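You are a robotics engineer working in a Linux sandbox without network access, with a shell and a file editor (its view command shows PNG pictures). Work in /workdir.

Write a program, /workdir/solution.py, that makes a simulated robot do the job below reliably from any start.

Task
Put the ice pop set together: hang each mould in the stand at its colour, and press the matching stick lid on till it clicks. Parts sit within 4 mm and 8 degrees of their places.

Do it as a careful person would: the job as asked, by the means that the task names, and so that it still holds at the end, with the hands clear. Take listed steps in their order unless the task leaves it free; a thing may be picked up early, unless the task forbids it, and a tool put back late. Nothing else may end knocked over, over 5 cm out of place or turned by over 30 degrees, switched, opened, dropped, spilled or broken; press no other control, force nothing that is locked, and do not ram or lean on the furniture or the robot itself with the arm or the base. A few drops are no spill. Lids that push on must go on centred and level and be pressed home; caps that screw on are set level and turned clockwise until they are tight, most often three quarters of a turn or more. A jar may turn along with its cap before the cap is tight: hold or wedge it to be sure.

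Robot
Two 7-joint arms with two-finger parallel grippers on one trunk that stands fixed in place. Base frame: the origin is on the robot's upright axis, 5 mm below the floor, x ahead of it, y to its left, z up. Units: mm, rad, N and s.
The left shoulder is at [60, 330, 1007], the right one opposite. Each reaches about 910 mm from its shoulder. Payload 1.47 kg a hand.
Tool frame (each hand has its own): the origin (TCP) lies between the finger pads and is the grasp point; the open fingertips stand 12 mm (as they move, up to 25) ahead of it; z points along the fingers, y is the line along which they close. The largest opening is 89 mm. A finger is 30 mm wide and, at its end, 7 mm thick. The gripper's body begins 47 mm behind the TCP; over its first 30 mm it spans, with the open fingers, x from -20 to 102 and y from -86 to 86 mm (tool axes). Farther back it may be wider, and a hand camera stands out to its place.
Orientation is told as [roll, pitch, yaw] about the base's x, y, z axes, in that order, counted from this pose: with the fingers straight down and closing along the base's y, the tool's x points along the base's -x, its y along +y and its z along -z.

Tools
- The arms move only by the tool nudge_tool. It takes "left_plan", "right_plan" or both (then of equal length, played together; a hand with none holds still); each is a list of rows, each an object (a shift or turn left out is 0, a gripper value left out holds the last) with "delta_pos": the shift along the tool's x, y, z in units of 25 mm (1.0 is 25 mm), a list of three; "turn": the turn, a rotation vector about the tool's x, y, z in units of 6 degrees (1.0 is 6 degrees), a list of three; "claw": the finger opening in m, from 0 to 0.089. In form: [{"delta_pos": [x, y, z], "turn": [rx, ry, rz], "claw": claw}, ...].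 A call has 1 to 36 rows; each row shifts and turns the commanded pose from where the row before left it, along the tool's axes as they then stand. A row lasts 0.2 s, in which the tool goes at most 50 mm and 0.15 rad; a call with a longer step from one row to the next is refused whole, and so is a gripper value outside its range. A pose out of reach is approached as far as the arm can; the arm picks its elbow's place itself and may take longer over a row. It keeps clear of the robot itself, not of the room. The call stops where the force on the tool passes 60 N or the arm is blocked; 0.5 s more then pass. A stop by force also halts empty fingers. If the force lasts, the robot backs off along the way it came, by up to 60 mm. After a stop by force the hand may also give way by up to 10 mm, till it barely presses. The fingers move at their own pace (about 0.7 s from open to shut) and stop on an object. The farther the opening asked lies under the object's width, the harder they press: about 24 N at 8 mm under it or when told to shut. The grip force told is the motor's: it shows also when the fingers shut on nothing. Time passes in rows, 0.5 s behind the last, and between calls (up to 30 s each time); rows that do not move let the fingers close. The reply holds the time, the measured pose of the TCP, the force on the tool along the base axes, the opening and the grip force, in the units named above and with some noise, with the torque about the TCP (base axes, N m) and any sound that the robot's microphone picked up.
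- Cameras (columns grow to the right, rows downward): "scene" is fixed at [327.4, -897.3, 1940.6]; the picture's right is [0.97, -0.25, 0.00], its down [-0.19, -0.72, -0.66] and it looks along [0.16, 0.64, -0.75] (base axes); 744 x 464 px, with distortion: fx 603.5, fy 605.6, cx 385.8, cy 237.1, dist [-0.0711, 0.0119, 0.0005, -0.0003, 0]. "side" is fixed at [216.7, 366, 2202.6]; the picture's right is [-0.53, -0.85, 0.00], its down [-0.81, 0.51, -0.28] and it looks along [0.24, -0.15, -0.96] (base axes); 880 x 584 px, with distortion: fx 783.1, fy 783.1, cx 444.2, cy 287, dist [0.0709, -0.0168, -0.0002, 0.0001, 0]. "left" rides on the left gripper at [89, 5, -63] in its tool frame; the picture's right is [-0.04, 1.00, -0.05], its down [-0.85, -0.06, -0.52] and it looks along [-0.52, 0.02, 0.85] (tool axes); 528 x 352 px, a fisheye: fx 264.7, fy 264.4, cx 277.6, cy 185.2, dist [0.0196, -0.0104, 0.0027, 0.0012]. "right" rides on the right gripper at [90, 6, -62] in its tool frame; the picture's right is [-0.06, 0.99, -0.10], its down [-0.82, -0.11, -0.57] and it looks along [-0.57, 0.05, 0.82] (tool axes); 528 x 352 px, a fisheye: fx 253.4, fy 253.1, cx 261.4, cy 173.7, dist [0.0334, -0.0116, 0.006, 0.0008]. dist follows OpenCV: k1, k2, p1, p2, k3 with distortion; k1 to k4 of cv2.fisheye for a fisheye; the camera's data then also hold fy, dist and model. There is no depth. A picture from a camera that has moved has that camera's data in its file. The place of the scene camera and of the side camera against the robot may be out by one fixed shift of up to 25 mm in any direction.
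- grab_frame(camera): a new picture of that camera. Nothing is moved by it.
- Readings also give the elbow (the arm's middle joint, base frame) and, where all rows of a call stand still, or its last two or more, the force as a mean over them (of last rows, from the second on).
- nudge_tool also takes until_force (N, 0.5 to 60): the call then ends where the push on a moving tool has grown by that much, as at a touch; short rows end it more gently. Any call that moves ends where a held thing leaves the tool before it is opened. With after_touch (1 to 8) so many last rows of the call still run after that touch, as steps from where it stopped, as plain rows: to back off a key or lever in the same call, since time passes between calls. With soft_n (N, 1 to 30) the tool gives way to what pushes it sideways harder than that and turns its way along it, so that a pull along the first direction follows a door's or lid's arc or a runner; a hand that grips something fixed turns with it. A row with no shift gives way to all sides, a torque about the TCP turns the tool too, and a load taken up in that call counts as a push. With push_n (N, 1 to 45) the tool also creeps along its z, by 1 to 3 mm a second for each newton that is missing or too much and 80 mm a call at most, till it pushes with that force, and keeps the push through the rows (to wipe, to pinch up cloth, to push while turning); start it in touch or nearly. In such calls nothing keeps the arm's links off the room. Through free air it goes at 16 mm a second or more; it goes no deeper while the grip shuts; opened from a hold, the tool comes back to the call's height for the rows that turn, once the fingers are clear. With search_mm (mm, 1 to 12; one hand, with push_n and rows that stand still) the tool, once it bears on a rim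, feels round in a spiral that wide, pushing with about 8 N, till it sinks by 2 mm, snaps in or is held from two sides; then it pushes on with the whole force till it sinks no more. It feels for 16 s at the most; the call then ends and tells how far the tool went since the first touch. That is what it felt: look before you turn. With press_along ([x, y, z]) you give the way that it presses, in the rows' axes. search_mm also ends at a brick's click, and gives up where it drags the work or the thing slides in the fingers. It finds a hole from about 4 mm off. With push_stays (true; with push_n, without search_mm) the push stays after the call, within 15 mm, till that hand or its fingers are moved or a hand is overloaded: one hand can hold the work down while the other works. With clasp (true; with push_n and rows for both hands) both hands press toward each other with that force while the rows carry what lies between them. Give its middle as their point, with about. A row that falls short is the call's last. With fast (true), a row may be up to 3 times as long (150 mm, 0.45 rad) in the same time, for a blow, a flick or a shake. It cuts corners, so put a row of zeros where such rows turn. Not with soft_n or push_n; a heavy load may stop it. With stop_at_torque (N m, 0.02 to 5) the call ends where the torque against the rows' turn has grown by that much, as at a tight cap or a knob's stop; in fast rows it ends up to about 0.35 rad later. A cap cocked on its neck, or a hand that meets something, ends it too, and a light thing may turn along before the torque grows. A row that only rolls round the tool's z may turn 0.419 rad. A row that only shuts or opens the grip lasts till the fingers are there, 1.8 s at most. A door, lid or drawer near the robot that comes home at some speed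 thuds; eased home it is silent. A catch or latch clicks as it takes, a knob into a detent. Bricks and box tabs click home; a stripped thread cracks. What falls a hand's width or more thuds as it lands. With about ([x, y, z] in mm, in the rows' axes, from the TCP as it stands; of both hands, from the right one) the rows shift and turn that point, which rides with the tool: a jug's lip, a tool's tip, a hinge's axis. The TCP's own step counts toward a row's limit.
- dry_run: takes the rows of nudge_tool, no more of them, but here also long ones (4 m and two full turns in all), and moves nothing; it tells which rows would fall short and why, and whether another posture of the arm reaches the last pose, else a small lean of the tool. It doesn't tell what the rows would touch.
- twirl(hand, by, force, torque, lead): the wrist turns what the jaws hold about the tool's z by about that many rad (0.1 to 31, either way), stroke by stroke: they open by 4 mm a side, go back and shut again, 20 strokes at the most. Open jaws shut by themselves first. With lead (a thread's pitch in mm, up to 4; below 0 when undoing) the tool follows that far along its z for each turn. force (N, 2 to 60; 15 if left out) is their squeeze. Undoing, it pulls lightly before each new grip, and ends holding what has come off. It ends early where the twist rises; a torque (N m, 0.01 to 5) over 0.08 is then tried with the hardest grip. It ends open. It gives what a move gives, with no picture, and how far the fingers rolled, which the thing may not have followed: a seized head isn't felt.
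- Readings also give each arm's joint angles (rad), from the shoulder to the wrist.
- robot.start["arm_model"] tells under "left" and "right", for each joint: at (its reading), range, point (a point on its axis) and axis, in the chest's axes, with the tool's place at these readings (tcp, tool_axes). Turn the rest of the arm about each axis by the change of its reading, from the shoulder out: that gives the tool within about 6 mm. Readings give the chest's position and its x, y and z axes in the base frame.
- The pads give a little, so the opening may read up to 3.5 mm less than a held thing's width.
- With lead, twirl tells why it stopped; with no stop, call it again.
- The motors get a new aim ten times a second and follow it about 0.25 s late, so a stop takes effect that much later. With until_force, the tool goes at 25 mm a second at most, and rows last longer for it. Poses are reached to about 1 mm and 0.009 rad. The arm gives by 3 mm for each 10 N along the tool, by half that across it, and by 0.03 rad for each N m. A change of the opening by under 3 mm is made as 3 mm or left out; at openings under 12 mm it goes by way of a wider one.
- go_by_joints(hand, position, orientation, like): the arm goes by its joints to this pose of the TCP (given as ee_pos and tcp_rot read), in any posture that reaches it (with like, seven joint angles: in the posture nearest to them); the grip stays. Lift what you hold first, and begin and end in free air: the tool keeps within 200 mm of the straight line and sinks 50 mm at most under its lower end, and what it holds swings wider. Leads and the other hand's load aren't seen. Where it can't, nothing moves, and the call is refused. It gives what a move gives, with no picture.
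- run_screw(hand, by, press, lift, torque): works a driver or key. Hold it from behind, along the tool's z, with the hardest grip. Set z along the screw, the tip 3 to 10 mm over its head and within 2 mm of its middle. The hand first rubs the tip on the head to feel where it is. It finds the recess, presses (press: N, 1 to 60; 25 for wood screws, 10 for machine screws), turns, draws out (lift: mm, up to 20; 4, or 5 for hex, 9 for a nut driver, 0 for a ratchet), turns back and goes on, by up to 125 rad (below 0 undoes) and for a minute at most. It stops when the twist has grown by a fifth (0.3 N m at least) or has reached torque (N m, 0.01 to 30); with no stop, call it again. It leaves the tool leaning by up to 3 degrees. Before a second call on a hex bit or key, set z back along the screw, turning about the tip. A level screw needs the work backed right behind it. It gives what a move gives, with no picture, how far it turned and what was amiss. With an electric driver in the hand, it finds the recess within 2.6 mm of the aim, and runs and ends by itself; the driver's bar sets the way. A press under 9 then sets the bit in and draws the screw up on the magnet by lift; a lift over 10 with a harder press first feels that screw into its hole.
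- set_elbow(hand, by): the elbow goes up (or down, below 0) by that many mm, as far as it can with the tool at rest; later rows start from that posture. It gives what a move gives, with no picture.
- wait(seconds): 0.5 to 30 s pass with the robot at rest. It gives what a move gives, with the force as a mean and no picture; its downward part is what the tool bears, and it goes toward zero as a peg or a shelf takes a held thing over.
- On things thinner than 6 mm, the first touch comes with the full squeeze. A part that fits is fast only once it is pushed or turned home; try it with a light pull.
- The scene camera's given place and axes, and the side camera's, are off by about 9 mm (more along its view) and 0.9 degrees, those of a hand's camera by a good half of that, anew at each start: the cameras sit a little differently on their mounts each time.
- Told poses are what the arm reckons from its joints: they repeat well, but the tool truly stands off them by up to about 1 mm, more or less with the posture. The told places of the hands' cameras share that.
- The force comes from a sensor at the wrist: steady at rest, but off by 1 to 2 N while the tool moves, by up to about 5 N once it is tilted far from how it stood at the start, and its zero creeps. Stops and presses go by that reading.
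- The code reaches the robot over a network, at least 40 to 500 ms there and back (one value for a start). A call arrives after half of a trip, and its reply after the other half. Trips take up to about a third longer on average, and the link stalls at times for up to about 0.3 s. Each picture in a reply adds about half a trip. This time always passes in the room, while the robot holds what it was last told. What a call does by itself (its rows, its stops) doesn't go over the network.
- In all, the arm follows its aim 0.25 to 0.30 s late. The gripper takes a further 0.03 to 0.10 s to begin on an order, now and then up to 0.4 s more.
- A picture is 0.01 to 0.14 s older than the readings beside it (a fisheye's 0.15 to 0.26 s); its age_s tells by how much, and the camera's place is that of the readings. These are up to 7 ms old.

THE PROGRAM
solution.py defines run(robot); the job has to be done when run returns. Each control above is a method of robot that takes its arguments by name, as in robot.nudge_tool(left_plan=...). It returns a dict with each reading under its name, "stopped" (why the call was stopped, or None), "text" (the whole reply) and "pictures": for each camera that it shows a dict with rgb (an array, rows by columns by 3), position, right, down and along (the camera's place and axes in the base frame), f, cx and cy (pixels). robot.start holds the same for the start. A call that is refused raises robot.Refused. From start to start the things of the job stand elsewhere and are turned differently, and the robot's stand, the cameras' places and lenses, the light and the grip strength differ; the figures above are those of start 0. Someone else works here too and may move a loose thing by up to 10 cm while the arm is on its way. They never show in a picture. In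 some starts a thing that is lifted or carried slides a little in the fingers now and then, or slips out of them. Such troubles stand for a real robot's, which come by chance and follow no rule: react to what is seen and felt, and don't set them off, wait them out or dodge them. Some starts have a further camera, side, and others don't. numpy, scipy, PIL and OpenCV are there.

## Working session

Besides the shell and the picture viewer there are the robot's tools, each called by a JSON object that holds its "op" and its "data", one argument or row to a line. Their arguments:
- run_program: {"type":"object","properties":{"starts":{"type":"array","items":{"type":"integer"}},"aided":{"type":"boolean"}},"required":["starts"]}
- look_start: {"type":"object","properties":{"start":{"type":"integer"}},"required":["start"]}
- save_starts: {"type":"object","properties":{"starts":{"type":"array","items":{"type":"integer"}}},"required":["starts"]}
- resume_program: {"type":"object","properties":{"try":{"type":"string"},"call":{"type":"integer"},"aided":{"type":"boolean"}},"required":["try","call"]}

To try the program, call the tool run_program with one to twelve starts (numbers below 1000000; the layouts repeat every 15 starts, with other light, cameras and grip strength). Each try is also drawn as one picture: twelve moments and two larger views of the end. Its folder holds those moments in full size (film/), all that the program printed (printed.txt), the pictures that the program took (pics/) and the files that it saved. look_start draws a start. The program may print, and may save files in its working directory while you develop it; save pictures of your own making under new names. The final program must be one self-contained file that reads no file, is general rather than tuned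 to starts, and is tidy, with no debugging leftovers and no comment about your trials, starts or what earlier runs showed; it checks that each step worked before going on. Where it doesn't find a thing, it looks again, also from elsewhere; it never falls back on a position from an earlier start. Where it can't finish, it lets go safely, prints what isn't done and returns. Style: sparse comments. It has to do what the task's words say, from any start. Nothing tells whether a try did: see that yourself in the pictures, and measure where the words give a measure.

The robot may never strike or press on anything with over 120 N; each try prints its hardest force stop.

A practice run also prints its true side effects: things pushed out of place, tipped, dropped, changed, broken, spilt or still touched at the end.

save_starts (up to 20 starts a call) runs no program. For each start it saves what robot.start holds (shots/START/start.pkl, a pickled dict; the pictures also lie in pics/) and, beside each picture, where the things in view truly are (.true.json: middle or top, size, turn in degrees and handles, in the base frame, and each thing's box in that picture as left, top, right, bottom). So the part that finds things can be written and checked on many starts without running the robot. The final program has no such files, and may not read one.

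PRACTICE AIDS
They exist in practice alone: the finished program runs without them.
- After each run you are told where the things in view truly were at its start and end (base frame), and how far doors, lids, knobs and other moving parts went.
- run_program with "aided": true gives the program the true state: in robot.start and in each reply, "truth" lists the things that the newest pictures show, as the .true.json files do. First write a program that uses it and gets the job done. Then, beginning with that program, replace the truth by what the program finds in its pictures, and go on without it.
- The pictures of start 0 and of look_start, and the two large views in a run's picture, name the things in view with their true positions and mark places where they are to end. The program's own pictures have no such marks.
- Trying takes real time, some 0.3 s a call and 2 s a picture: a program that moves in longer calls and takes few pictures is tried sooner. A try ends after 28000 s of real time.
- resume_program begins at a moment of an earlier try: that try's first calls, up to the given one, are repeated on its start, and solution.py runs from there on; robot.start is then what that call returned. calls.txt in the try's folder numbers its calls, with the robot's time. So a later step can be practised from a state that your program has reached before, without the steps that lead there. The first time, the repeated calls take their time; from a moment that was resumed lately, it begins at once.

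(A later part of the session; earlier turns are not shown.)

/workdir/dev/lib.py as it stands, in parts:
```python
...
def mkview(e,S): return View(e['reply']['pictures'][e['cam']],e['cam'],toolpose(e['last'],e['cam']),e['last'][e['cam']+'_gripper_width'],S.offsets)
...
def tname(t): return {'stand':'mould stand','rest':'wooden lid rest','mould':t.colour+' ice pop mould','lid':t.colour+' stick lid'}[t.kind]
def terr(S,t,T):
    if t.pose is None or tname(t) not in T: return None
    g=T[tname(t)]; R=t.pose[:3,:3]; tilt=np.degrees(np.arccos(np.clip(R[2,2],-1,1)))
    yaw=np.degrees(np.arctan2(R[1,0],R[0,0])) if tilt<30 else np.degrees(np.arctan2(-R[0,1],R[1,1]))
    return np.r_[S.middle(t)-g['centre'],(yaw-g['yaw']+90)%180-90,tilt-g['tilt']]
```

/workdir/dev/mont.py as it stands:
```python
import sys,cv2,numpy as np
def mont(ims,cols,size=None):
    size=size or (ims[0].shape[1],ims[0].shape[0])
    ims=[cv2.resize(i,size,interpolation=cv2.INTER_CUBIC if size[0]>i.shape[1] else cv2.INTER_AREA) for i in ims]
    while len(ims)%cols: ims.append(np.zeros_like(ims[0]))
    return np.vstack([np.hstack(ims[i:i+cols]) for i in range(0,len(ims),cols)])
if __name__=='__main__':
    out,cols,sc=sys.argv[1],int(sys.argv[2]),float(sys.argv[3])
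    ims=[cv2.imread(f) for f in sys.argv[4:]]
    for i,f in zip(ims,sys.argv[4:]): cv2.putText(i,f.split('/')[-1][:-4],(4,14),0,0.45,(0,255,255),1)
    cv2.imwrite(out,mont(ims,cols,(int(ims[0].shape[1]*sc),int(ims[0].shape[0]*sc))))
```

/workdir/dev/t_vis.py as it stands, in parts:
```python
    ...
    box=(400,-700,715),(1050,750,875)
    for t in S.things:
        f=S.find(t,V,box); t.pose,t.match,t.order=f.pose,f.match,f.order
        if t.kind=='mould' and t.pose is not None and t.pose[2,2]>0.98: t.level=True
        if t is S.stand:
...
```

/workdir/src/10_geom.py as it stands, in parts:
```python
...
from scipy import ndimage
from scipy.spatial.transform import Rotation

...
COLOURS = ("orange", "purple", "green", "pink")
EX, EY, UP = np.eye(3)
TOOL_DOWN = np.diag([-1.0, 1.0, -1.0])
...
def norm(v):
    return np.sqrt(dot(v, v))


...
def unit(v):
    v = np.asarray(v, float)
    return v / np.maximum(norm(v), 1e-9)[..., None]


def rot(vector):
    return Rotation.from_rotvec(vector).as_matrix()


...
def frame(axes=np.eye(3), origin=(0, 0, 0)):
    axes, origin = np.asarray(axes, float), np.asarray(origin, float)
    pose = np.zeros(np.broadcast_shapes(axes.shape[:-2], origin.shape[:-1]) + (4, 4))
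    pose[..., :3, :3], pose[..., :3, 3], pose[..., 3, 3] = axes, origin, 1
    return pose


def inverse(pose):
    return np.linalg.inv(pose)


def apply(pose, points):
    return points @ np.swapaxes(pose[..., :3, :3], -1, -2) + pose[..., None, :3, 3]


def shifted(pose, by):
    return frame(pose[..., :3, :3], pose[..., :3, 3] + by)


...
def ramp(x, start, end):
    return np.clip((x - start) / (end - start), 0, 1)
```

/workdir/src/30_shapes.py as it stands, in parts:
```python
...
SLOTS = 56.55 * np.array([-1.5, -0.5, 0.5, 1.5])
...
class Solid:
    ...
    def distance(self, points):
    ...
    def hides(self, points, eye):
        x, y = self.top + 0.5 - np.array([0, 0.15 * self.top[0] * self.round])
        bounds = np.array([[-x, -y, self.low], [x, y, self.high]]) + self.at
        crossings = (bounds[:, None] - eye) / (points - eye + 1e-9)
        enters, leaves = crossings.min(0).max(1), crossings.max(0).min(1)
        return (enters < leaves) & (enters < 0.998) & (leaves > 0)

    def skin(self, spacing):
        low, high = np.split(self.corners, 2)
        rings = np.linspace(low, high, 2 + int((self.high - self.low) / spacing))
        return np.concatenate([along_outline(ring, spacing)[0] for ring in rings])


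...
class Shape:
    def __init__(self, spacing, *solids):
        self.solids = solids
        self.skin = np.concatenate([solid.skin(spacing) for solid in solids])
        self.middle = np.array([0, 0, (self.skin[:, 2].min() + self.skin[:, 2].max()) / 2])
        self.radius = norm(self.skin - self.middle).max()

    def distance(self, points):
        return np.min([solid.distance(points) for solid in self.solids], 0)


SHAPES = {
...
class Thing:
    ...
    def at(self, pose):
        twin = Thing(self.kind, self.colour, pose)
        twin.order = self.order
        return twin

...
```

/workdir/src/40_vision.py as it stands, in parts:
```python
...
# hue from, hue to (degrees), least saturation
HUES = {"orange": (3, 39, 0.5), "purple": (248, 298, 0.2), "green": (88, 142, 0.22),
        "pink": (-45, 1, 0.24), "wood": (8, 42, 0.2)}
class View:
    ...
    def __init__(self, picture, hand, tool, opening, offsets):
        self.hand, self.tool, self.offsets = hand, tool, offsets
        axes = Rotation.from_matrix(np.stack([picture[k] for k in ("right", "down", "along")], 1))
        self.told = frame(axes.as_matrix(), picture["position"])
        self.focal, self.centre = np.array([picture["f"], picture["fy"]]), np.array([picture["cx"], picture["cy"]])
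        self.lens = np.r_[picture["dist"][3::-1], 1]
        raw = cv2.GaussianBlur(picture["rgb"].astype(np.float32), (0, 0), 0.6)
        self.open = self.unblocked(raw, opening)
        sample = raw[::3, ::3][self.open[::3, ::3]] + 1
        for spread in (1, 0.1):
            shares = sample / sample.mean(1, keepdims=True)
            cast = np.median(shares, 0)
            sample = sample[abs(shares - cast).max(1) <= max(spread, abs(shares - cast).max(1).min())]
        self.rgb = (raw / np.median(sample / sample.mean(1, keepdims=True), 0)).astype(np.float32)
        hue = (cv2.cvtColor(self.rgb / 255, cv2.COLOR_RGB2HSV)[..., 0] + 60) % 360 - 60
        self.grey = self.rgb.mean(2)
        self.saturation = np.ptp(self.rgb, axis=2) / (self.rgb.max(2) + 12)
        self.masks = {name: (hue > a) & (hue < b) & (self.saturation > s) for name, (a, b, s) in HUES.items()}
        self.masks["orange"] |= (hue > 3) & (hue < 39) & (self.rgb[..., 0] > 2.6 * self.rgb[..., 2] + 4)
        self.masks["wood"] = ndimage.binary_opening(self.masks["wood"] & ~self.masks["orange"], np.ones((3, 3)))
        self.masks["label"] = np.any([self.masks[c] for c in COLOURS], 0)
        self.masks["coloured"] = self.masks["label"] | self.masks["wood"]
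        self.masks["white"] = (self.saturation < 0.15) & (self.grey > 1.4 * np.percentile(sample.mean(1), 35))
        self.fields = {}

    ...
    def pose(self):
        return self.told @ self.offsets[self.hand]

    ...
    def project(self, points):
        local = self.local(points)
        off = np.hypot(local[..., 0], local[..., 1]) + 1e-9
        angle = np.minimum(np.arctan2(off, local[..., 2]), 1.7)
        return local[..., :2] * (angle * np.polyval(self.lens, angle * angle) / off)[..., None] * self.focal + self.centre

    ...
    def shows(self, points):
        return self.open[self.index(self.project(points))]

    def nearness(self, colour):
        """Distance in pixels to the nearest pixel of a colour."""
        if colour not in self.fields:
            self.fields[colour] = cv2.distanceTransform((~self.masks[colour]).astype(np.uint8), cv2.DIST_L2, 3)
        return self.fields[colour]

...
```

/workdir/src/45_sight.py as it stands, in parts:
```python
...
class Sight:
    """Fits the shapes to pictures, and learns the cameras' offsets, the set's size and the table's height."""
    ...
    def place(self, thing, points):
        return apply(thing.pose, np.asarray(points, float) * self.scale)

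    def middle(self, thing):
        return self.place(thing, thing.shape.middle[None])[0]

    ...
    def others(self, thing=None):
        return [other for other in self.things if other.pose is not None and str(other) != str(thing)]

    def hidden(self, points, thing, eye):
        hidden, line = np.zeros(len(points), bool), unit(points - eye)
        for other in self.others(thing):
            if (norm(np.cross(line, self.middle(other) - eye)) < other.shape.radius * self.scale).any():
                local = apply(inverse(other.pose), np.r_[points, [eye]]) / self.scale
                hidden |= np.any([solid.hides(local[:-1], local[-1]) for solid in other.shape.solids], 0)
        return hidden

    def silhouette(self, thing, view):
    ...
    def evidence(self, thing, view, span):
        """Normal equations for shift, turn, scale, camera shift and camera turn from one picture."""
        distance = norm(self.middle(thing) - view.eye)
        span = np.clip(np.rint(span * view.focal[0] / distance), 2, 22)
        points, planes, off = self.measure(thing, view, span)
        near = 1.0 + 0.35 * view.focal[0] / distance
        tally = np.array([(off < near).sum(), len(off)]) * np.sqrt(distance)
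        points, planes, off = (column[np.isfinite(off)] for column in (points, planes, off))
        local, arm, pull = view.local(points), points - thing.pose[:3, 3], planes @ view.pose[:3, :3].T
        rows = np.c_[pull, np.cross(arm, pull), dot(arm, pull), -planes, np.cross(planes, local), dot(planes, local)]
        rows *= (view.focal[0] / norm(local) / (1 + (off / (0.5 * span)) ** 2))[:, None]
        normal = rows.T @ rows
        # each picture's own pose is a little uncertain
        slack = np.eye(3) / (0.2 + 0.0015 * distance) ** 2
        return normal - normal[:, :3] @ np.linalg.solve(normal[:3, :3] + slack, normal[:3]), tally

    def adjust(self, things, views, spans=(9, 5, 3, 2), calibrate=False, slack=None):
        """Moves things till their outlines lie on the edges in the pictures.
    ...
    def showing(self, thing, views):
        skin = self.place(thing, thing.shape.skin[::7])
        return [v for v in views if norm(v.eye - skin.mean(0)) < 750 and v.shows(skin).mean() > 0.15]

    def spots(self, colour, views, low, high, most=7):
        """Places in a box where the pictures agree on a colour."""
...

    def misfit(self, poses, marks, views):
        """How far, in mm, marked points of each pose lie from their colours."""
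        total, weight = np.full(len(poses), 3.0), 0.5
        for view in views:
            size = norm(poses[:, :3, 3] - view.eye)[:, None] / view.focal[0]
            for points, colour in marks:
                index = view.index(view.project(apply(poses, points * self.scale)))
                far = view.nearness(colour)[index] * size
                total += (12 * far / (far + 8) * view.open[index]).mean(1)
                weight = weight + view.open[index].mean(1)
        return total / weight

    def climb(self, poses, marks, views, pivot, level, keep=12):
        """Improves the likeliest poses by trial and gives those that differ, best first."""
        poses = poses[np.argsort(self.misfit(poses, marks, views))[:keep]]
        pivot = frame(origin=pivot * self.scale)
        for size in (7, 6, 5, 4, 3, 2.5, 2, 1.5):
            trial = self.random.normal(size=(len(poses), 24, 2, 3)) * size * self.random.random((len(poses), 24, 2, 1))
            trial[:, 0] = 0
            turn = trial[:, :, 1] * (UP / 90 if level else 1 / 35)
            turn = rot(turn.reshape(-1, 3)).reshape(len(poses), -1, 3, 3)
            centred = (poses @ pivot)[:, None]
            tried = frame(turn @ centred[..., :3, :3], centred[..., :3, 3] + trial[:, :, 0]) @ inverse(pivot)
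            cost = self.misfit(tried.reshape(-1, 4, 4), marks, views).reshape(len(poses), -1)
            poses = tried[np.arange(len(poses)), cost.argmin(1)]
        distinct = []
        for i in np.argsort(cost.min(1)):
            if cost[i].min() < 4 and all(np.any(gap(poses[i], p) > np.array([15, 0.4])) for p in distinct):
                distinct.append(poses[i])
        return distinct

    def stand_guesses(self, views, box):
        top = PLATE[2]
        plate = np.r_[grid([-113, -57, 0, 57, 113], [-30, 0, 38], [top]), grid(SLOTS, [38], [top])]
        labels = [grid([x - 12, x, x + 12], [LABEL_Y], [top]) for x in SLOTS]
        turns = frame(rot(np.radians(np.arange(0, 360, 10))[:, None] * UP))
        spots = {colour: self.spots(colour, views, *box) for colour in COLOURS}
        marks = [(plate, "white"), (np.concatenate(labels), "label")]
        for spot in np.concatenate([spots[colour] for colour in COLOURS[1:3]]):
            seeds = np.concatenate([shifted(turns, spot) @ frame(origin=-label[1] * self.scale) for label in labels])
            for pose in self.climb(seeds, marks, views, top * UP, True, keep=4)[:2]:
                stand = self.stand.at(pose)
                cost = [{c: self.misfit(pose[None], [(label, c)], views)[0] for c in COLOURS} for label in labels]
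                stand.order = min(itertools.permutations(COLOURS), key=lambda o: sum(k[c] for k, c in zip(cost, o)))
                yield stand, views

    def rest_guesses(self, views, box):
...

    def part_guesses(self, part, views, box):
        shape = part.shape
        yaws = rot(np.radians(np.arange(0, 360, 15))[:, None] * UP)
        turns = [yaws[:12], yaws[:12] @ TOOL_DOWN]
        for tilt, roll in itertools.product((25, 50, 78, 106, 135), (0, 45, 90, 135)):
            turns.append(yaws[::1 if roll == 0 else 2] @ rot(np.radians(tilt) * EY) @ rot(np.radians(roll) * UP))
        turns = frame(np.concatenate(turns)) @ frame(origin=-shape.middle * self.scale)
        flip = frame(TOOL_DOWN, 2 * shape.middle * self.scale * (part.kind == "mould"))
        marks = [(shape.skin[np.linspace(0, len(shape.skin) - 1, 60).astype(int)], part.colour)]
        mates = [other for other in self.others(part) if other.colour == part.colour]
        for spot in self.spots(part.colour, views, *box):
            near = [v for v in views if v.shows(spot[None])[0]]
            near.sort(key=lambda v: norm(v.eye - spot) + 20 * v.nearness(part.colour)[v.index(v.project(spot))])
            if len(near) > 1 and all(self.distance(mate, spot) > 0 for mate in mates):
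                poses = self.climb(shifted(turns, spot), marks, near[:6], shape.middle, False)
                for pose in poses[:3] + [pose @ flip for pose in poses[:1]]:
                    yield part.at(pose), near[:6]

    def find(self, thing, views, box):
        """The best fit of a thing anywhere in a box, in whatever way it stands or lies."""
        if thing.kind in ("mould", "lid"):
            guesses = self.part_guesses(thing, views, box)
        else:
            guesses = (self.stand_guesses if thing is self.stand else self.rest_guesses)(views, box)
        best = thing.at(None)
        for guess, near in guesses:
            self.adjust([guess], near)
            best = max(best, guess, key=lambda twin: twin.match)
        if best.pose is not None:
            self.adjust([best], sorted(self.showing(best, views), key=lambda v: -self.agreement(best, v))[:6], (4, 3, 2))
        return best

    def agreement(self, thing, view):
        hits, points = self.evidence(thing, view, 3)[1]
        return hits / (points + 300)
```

```bash
cd /workdir && cat >> dev/lib.py <<'E'
def loadfit(s):
    D=pickle.load(open(f'runs/005_start{s}/log.pkl','rb')); S=Sight()
    off,S.scale,S.table,ps=pickle.load(open(f'runs/005_start{s}/fit.pkl','rb')); S.offsets.update(off)
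    for t,(p,o,l) in zip(S.things,ps): t.pose,t.order,t.level=p,o,l
    return D,S
def crop(S,v,t,c,mm=85,px=260,mask=True):
    u=v.project(np.array(c,float)); r=mm*v.focal[0]/norm(c-v.eye); k=px/2/r
    M=np.array([[k,0,px/2-k*u[0]],[0,k,px/2-k*u[1]]])
    im=np.clip(v.rgb[...,::-1]*1.4,0,255).astype(np.uint8); im[~v.open,0]=120
    im=cv2.warpAffine(im,M,(px,px))
    if mask:
        m=cv2.warpAffine(v.masks[t.colour].astype(np.uint8)*255,M,(px,px))>127; im[m&~ndimage.binary_erosion(m)]=(255,255,0)
    if t.pose is not None:
        for p,_,_ in (S.stand_outlines if t.kind=='stand' else S.silhouette)(t,v):
            h=S.hidden(p,t,v.eye)
            for q,hh in zip(v.project(p),h): cv2.circle(im,tuple(np.rint(M@np.r_[q,1]).astype(int)),1,(0,0,255) if hh else (0,255,255),-1)
    return im
E
cat > dev/t.py <<'E'
exec(open('/workdir/dev/lib.py').read())
ims=[]
for s,c in ((106,'green'),(106,'purple'),(110,'orange'),(110,'purple'),(111,'green'),(112,'orange'),(116,'pink'),(113,'purple')):
    D,S=loadfit(s); t=S.lids[c]; cen=np.array(D['truth'][tname(t)]['centre'])
    V=[mkview(e,S) for e in D['log'] if e['tag']=='survey']; V=[v for v in V if v.shows(cen[None])[0]]; V.sort(key=lambda v:norm(v.eye-cen))
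    W=[mkview(e,S) for e in D['log'] if e['tag']==tname(t)]
    print(s,c,cen,[int(norm(v.eye-cen)) for v in V])
    ims+=[crop(S,v,t,cen) for v in (V[:2]+W+V[2:])[:3]]
cv2.imwrite('view/a.png',mont(ims,6))
E
python3 dev/t.py
```

```text
106 green [ 673. -191.  765.] [450, 495, 496, 500, 503, 556, 590, 646, 708, 710, 949]
106 purple [626.  40. 772.] [434, 439, 469, 471, 548, 590, 614, 706, 745, 768, 802]
110 orange [ 519. -307.  816.] [417, 460, 501, 511, 559, 764, 820]
110 purple [ 546. -133.  764.] [454, 470, 489, 501, 505, 569, 661, 714]
111 green [ 588. -463.  744.] [483, 499, 506, 552, 625, 626, 931, 958]
112 orange [ 711. -238.  770.] [461, 475, 496, 535, 553, 580, 629, 726, 737, 989]
116 pink [ 623. -163.  813.] [402, 432, 449, 478, 481, 578, 616, 644, 668, 888]
113 purple [598.  48. 753.] [458, 469, 473, 484, 556, 611, 645, 710, 737, 789]
```

View /workdir/view/a.png

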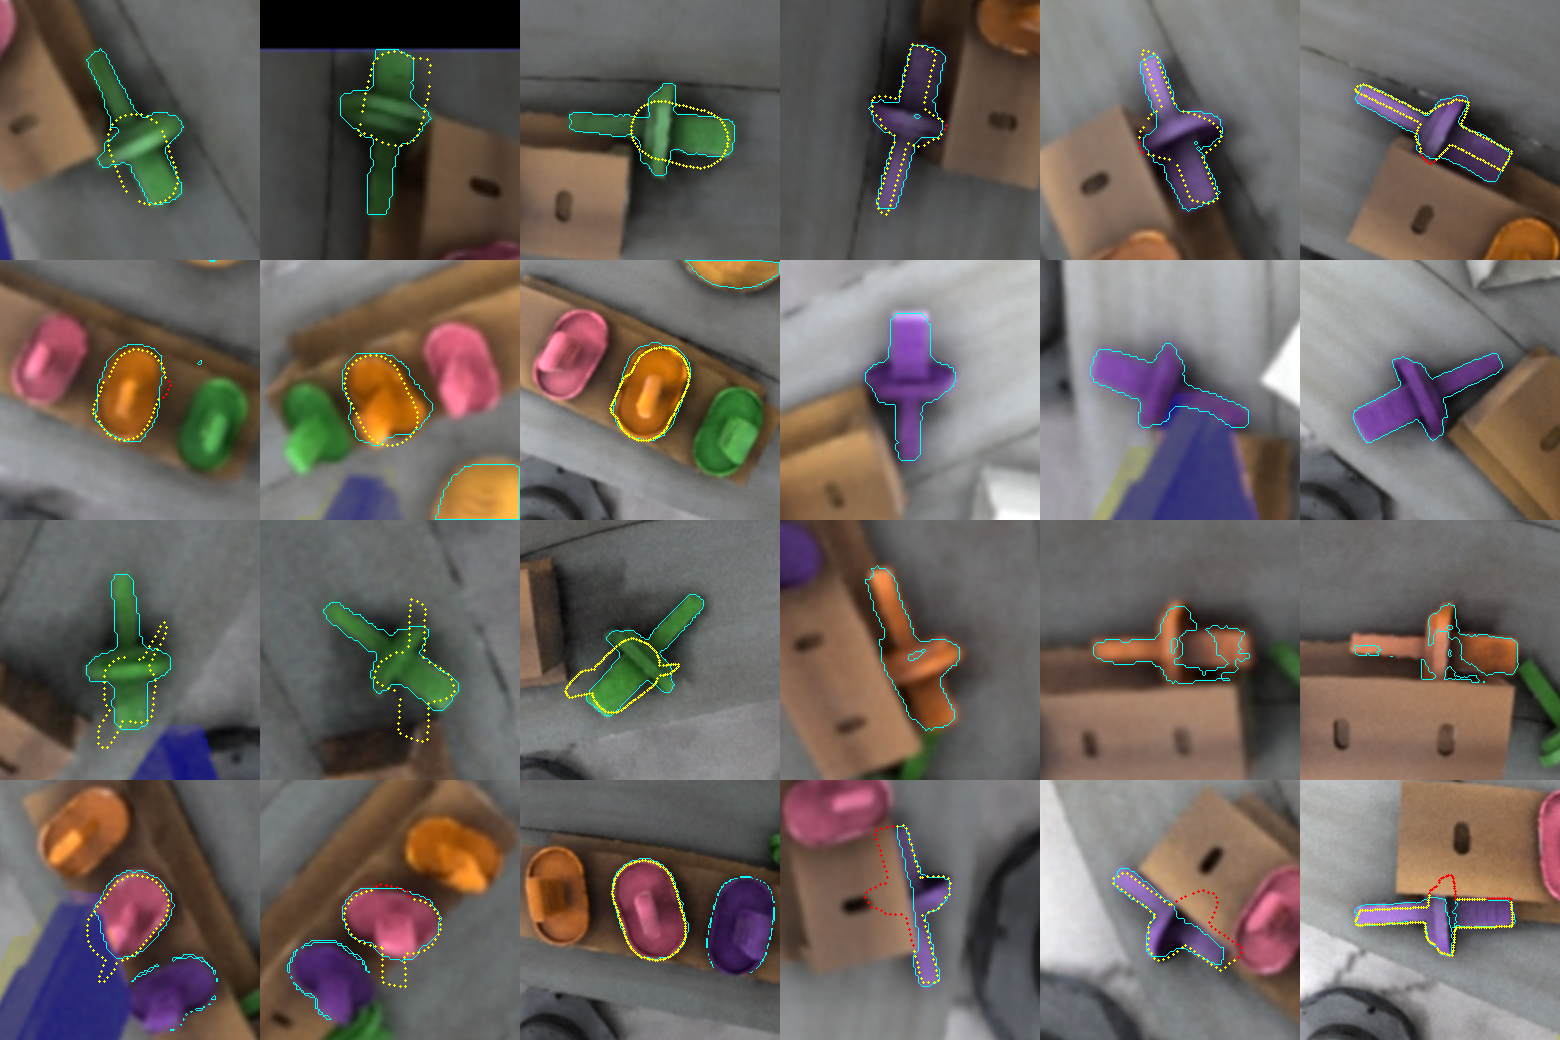

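```bash
cd /workdir && cat > dev/t.py <<'E'
exec(open('/workdir/dev/lib.py').read())
def sil(S,t,v):
    m=np.zeros(v.open.shape,np.uint8)
    for so in t.shape.solids: cv2.fillConvexPoly(m,cv2.convexHull(np.rint(v.project(S.place(t,so.skin(15)))).astype(np.int32)),1)
    return m>0
X={'o':[],'w':[],'p':[]}; rng=np.random.default_rng(0)
for s in (105,106,107,108,109,110,111,112,113,116,118,119):
    D,S=loadfit(s); T=D['truth']
    for e in D['log']:
        if not e['cam']: continue
        v=mkview(e,S); ex=np.percentile(v.grey[v.open],35)
        def take(k,m,n=60):
            p=v.rgb[m&v.open]
            if len(p)>15: X[k].append(np.c_[p[rng.integers(0,len(p),n)],np.full(n,ex),np.full(n,s)])
        for k,c in (('o','orange'),('p','pink')):
          for t in (S.moulds[c],S.lids[c]):
            er=terr(S,t,T)
            if abs(er).max()<2.5 and S.showing(t,[v]) and not S.hidden(S.place(t,t.shape.skin[t.shape.skin[:,2]>3]),t,v.eye).any():
                take(k,ndimage.binary_erosion(sil(S,t,v),iterations=2)&v.masks['coloured'] if t.kind=='mould' or t.pose[2,2]<.9 else np.zeros_like(v.open))
        if S.showing(S.rest,[v]):
            m=ndimage.binary_erosion(sil(S,S.rest,v),iterations=2)
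            for n,t in T.items():
                if n in('wooden lid rest','leaflet','mould stand'): continue
                c=np.array(t['centre']); u=v.project(c); r=(50 if 'lid' in n else 70)*v.focal[0]/norm(c-v.eye)*1.15
                m&=np.hypot(*(np.indices(m.shape)-u[::-1,None,None]))>r
            take('w',m)
X={k:np.concatenate(x) for k,x in X.items()}; pickle.dump(X,open('/tmp/col.pkl','wb'))
ims=[]
for fx,fy in ((lambda x:(x[:,0]-x[:,2])/(x[:,0]+12),lambda x:np.log(x[:,0]/x[:,3])/3+.4),(lambda x:(x[:,0]-x[:,1])/(x[:,0]+12),lambda x:np.log(x[:,0]/x[:,3])/3+.4),(lambda x:(x[:,0]-x[:,2])/(x[:,0]+12),lambda x:(x[:,0]-x[:,1])/(x[:,0]+12))):
    im=np.zeros((500,500,3),np.uint8); im[::50]=60; im[:,::50]=60
    for k,c in (('o',(0,140,255)),('w',(255,255,0)),('p',(255,0,255))):
        x=X[k]; im[np.clip(499-fy(x)*500,0,499).astype(int),np.clip(fx(x)*500,0,499).astype(int)]=c
    ims.append(im)
cv2.imwrite('view/a.png',mont(ims,3))
E
python3 dev/t.py
```

```text
(no output)
```

View /workdir/view/a.png

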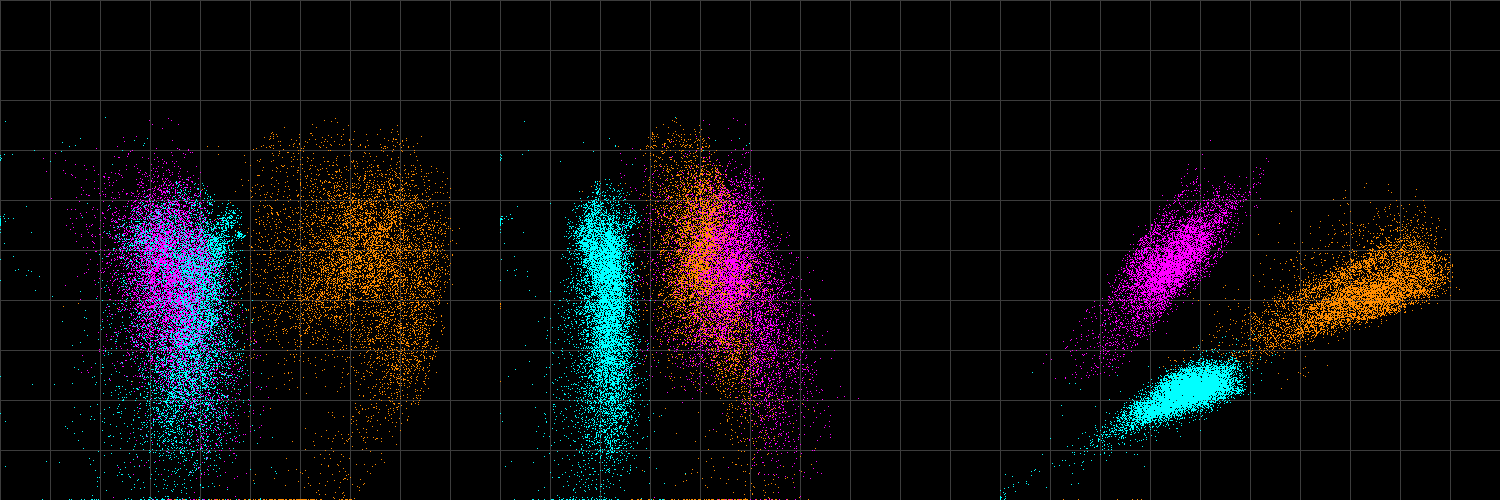

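```bash
cd /workdir && python3 - <<'E'
p='src/40_vision.py'; s=open(p).read()
s=s.replace('''"orange": (3, 39, 0.5)''','''"orange": (3, 39, 0.53)''')
s=s.replace('''        self.masks["orange"] |= (hue > 3) & (hue < 39) & (self.rgb[..., 0] > 2.6 * self.rgb[..., 2] + 4)
''','''        red, green, blue = cv2.split(self.rgb)
        self.masks["orange"] |= (hue > 3) & (hue < 39) & ((red > 2.6 * blue + 4) | (red > 1.42 * green + 5))
''')
open(p,'w').write(s)
p='src/45_sight.py'; s=open(p).read()
s=s.replace('''    def misfit(self, poses, marks, views):
        """How far, in mm, marked points of each pose lie from their colours."""
        total, weight = np.full(len(poses), 3.0), 0.5
        for view in views:
            size = norm(poses[:, :3, 3] - view.eye)[:, None] / view.focal[0]
            for points, colour in marks:
                index = view.index(view.project(apply(poses, points * self.scale)))
                far = view.nearness(colour)[index] * size
                total += (12 * far / (far + 8) * view.open[index]).mean(1)
                weight = weight + view.open[index].mean(1)
        return total / weight

    def climb(self, poses, marks, views, pivot, level, keep=12):
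        """Improves the likeliest poses by trial and gives those that differ, best first."""
        poses = poses[np.argsort(self.misfit(poses, marks, views))[:keep]]''','''    def misfit(self, poses, marks, views, blobs=None):
        """How far, in mm, marked points of each pose lie from their colours, and blobs of colour from them."""
        total, weight = np.full(len(poses), 3.0), 0.5
        for view in views:
            size = norm(poses[:, :3, 3] - view.eye)[:, None] / view.focal[0]
            for points, colour in marks:
                pixels = view.project(apply(poses, points * self.scale))
                index = view.index(pixels)
                far = view.nearness(colour)[index] * size
                total += (12 * far / (far + 8) * view.open[index]).mean(1)
                weight = weight + view.open[index].mean(1)
            if blobs and len(blobs[view]):
                far = cdist(blobs[view], pixels.reshape(-1, 2)).reshape(-1, *pixels.shape[:2]).min(2).T
                far = np.maximum(far * size - 4, 0)
                total += (12 * far / (far + 8)).mean(1)
                weight = weight + 1
        return total / weight

    def blob(self, part, view, spot):
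        """Some pixels of the patch of colour that a spot lies in."""
        rows, columns = np.nonzero(view.masks[part.colour] & view.open)
        pixels = np.c_[columns, rows]
        rays = view.rays(pixels) @ view.pose[:3, :3].T
        away = norm(np.cross(rays, spot - view.eye))
        patches = ndimage.label(view.masks[part.colour])[0][rows, columns]
        keep = np.isin(patches, patches[away < 12]) & (away < 75)
        for mate in self.others(part):
            if mate.colour == part.colour:
                keep &= ~self.behind(view.eye + 2000 * rays, mate, view.eye)
        return pixels[keep][::1 + keep.sum() // 40]

    def climb(self, poses, marks, views, pivot, level, keep=12, blobs=None):
        """Improves the likeliest poses by trial and gives those that differ, best first."""
        poses = poses[np.argsort(self.misfit(poses, marks, views, blobs))[:keep]]''')
s=s.replace("self.misfit(tried.reshape(-1, 4, 4), marks, views)","self.misfit(tried.reshape(-1, 4, 4), marks, views, blobs)")
s=s.replace('''    def hidden(self, points, thing, eye):
        hidden, line = np.zeros(len(points), bool), unit(points - eye)
        for other in self.others(thing):
            if (norm(np.cross(line, self.middle(other) - eye)) < other.shape.radius * self.scale).any():
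                local = apply(inverse(other.pose), np.r_[points, [eye]]) / self.scale
                hidden |= np.any([solid.hides(local[:-1], local[-1]) for solid in other.shape.solids], 0)
        return hidden
''','''    def behind(self, points, thing, eye):
        local = apply(inverse(thing.pose), np.r_[points, [eye]]) / self.scale
        return np.any([solid.hides(local[:-1], local[-1]) for solid in thing.shape.solids], 0)

    def hidden(self, points, thing, eye):
        hidden, line = np.zeros(len(points), bool), unit(points - eye)
        for other in self.others(thing):
            if (norm(np.cross(line, self.middle(other) - eye)) < other.shape.radius * self.scale).any():
                hidden |= self.behind(points, other, eye)
        return hidden
''')
s=s.replace('''        near = 1.0 + 0.35 * view.focal[0] / distance''','''        near = (2.5 if self.table is None else 1.0) + 0.35 * view.focal[0] / distance''')
s=s.replace('''            for pose in self.climb(seeds, marks, views, top * UP, True, keep=4)[:2]:
                stand = self.stand.at(pose)
                cost = [{c: self.misfit(pose[None], [(label, c)], views)[0] for c in COLOURS} for label in labels]
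                stand.order = min(itertools.permutations(COLOURS), key=lambda o: sum(k[c] for k, c in zip(cost, o)))
                yield stand, views
''','''            for pose, slots in itertools.product(self.climb(seeds, marks, views, top * UP, True, keep=6)[:2], (0, 1, -1)):
                stand = self.stand.at(pose @ frame(origin=slots * np.diff(SLOTS)[0] * self.scale * EX))
                cost = [{c: self.misfit(stand.pose[None], [(label, c)], views)[0] for c in COLOURS} for label in labels]
                stand.order = min(itertools.permutations(COLOURS), key=lambda o: sum(k[c] for k, c in zip(cost, o)))
                if sorted(k[c] for k, c in zip(cost, stand.order))[2] < 6:
                    yield stand, views
''')
i=s.index('    def part_guesses('); j=s.index('    def agreement(')
s=s[:i]+'''    def part_guesses(self, part, views, box):
        shape = part.shape
        yaws = rot(np.radians(np.arange(0, 360, 15))[:, None] * UP)
        turns = [yaws[:12], yaws[:12] @ TOOL_DOWN]
        for tilt, roll in itertools.product((30, 55, 78, 106, 135), (0, 45, 90, 135)):
            turns.append(yaws[::1 if roll == 0 else 2] @ rot(np.radians(tilt) * EY) @ rot(np.radians(roll) * UP))
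        turns = frame(np.concatenate(turns)) @ frame(origin=-shape.heart * self.scale)
        flip = frame(TOOL_DOWN, 2 * shape.heart * self.scale)
        marks = [(shape.marks, part.colour)]
        mates = [other for other in self.others(part) if other.colour == part.colour]
        for spot in self.spots(part.colour, views, *box):
            near = [v for v in views if v.shows(spot[None])[0]]
            near = sorted(near, key=lambda v: norm(v.eye - spot) + 20 * v.nearness(part.colour)[v.index(v.project(spot))])[:6]
            if len(near) < 2 or any(self.distance(mate, spot) < 0 for mate in mates):
                continue
            blobs = {view: self.blob(part, view, spot) for view in near}
            poses = self.climb(shifted(turns, spot), marks, near, shape.heart, False, 12, blobs)[:3]
            for pose in poses[:1]:
                poses += [pose @ flip, pose @ frame(rot(0.6 * UP)), pose @ frame(rot(-0.6 * UP))]
            for pose in poses + self.climb(shifted(turns[:12], spot), marks, near, shape.heart, True, 3, blobs)[:1]:
                yield part.at(pose), near

    def credit(self, thing):
        """How well a fit matches, less what speaks against its pose."""
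        if thing.pose is None or thing.kind in ("stand", "rest"):
            return thing.match
        sunk = self.table - self.place(thing, thing.shape.skin)[:, 2].min()
        return thing.match - 0.4 * ramp(sunk, 4, 15) - 0.25 * (thing.kind == "lid" and thing.pose[2, 2] < -0.85)

    def find(self, thing, views, box):
        """The best fit of a thing anywhere in a box, in whatever way it stands or lies."""
        if thing.kind in ("mould", "lid"):
            guesses = self.part_guesses(thing, views, box)
        else:
            guesses = (self.stand_guesses if thing is self.stand else self.rest_guesses)(views, box)
        best = thing.at(None)
        for guess, near in guesses:
            self.adjust([guess], near, (9, 6, 5) if self.table is None else (9, 5, 3, 2))
            best = max(best, guess, key=self.credit)
        if best.pose is not None:
            self.adjust([best], sorted(self.showing(best, views), key=lambda v: -self.agreement(best, v))[:6], (4, 3, 2))
        return best

'''+s[j:]
open(p,'w').write(s)
p='src/10_geom.py'; s=open(p).read()
s=s.replace("from scipy.spatial.transform","from scipy.spatial.distance import cdist\nfrom scipy.spatial.transform")
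open(p,'w').write(s)
p='src/30_shapes.py'; s=open(p).read()
s=s.replace('''        self.radius = norm(self.skin - self.middle).max()
''','''        self.radius = norm(self.skin - self.middle).max()
        self.marks = self.skin[:1]
        while len(self.marks) < 64:
            self.marks = np.r_[self.marks, [self.skin[cdist(self.skin, self.marks).min(1).argmax()]]]
        self.heart = self.marks.mean(0) * UP
''')
open(p,'w').write(s)
p='dev/t_vis.py'; s=open(p).read()
s=s.replace("    for t in S.things:\n","    for t in S.things:\n        if t is S.lids['orange']: S.adjust([t for t in S.things if t.match>0.3],V,(6,4,3,2),calibrate=True)\n")
open(p,'w').write(s)
E
export OMP_NUM_THREADS=1 OPENBLAS_NUM_THREADS=1; (python3 dev/t_vis.py 106 107 108 109 110 111 > /tmp/a.txt 2>&1 &  python3 dev/t_vis.py 105 112 113 116 118 119 > /tmp/b.txt 2>&1; wait); cat /tmp/a.txt /tmp/b.txt
```

```text
== 106 [ 0.62 22.63  0.84] dz 0.6 [0.9  0.7  0.79 0.88 0.75 0.94 0.73 0.89 0.89 0.92] [0.9  0.89 0.78 0.88 0.78 0.94 0.75 0.89 0.85 0.93]
== 107 [ 0.6  23.25  0.83] dz 0.3 [0.96 0.82 0.92 0.93 0.94 0.94 0.7  0.9  0.9  0.86] [0.96 0.95 0.92 0.93 0.94 0.94 0.75 0.9  0.86 0.84]
   orange lid 0.7 0.66 [-2.16 -0.67  3.78  0.13  0.92]
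== 108 [ 0.55 22.29  0.64] dz 2.0 [0.97 0.98 0.88 0.93 0.84 0.89 0.8  0.94 0.91 0.92] [0.97 0.98 0.89 0.93 0.84 0.89 0.88 0.93 0.89 0.92]
   green lid 0.91 0.91 [ 0.23  0.52  0.54 73.47  0.88]
== 109 [ 0.47 20.73  0.77] dz -0.9 [0.93 0.86 0.92 0.9  0.96 0.93 0.76 0.93 0.92 0.92] [0.93 0.94 0.93 0.9  0.96 0.93 0.77 0.91 0.9  0.92]
== 110 [ 0.48 23.55  0.7 ] dz -0.2 [0.87 0.81 0.81 0.94 0.87 0.92 0.77 0.87 0.86 0.83] [0.87 0.87 0.81 0.94 0.87 0.91 0.74 0.87 0.86 0.85]
   orange lid 0.77 0.62 [-0.03 -0.21  2.52  1.66  1.02]
== 111 [ 0.47 25.76  0.7 ] dz 1.3 [0.95 0.71 0.89 0.91 0.96 0.93 0.8  0.92 0.24 0.91] [0.96 0.84 0.88 0.9  0.96 0.94 0.76 0.92 0.24 0.92]
   green lid 0.24 0.24 [275.92 241.85  34.17 -69.8   25.49]
== 105 [ 0.61 26.54  0.85] dz 0.5 [0.93 0.75 0.9  0.91 0.96 0.81 0.78 0.94 0.91 0.91] [0.93 0.9  0.89 0.91 0.96 0.81 0.76 0.92 0.91 0.9 ]
== 112 [ 0.6  28.12  0.71] dz 2.0 [0.93 0.69 0.92 0.93 0.96 0.95 0.31 0.92 0.8  0.81] [0.93 0.78 0.91 0.93 0.95 0.95 0.31 0.93 0.8  0.79]
   orange lid 0.31 0.31 [178.53  65.93  31.99  32.97  64.04]
== 113 [ 0.47 22.15  0.78] dz 0.7 [0.85 0.77 0.66 0.91 0.86 0.95 0.8  0.85 0.91 0.87] [0.85 0.91 0.65 0.91 0.86 0.95 0.78 0.89 0.92 0.9 ]
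   orange mould 0.66 0.72 [-0.37 -0.53 -0.31  2.6   0.03]
== 116 [ 0.47 23.09  0.75] dz 0.2 [0.92 0.74 0.91 0.95 0.91 0.96 0.69 0.91 0.79 0.84] [0.92 0.88 0.91 0.95 0.91 0.96 0.71 0.91 0.88 0.83]
== 118 [ 0.49 25.48  0.84] dz 2.9 [0.91 0.74 0.94 0.93 0.92 0.96 0.66 0.93 0.35 0.9 ] [0.97 0.89 0.95 0.94 0.93 0.96 0.67 0.91 0.29 0.91]
   green lid 0.35 0.28 [375.9  496.67 119.24 -21.61  65.61]
== 119 [ 0.51 22.27  0.77] dz -0.8 [0.93 0.9  0.87 0.94 0.94 0.94 0.86 0.9  0.86 0.89] [0.93 0.94 0.88 0.93 0.94 0.94 0.86 0.92 0.86 0.93]
```

```bash
cd /workdir && cat > dev/t.py <<'E'
exec(open('/workdir/dev/lib.py').read())
ims=[]
box=(400,-700,715),(1050,750,875)
for s,c in ((111,'green'),(118,'green'),(112,'orange'),(110,'orange')):
    D,S=loadfit(s); t=S.lids[c]; cen=np.array(D['truth'][tname(t)]['centre'])
    V0=[mkview(e,S) for e in D['log'] if e['tag']=='survey']; V=[v for v in V0 if v.shows(cen[None])[0]]; V.sort(key=lambda v:norm(v.eye-cen))
    W=[mkview(e,S) for e in D['log'] if e['tag']==tname(t)]
    print(s,c,cen,S.spots(c,V0,*box).astype(int).tolist(),[round(float(v.nearness(c)[v.index(v.project(cen))]),1) for v in V])
    f=S.find(t,V0,box); print(f.match,terr(S,f,D['truth'])); 
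    ims+=[crop(S,v,f,cen) for v in (V[:5]+W+V[5:])[:6]]
cv2.imwrite('view/a.png',mont(ims,6))
E
python3 dev/t.py
```

```text
111 green [ 588. -463.  744.] [[832, 252, 779], [576, -452, 747], [872, -228, 787], [896, -28, 803], [656, 44, 803]] [0.0, 0.0, 0.0, 0.0, 0.0, 0.0, 0.0, 9.4]
0.8879850723153552 [ 0.17  1.26  2.42 -0.03 -0.54]
118 green [ 508. -353.  750.] [[752, 268, 787], [752, 108, 843], [520, -356, 763], [888, 148, 859], [936, -164, 795], [1016, 28, 811], [640, -164, 811]] [0.0, 0.0, 0.0, 0.0, 0.0, 0.0, 2.9, 4.8]
0.8618303638866984 [-2.01  1.15  3.55 -1.07 -0.68]
112 orange [ 711. -238.  770.] [[616, 316, 803], [888, -180, 795], [720, -252, 779], [1024, -28, 803], [1016, 148, 835], [792, -396, 787], [824, 52, 827]] [0.0, 0.0, 1.9, 3.7, 0.0, 5.1, 8.3, 0.0, 0.0, 0.0]
0.3086065346463132 [ 6.15 -2.61 21.05 30.88 35.51]
110 orange [ 519. -307.  816.] [[728, 116, 803], [520, -308, 835], [680, -372, 747], [960, -204, 811], [1024, -28, 843], [824, -236, 827]] [0.0, 0.0, 0.0, 1.0, 0.0, 0.0, 2.3]
0.6951174734474829 [-0.38  0.37 -1.57  2.64  3.23]
```

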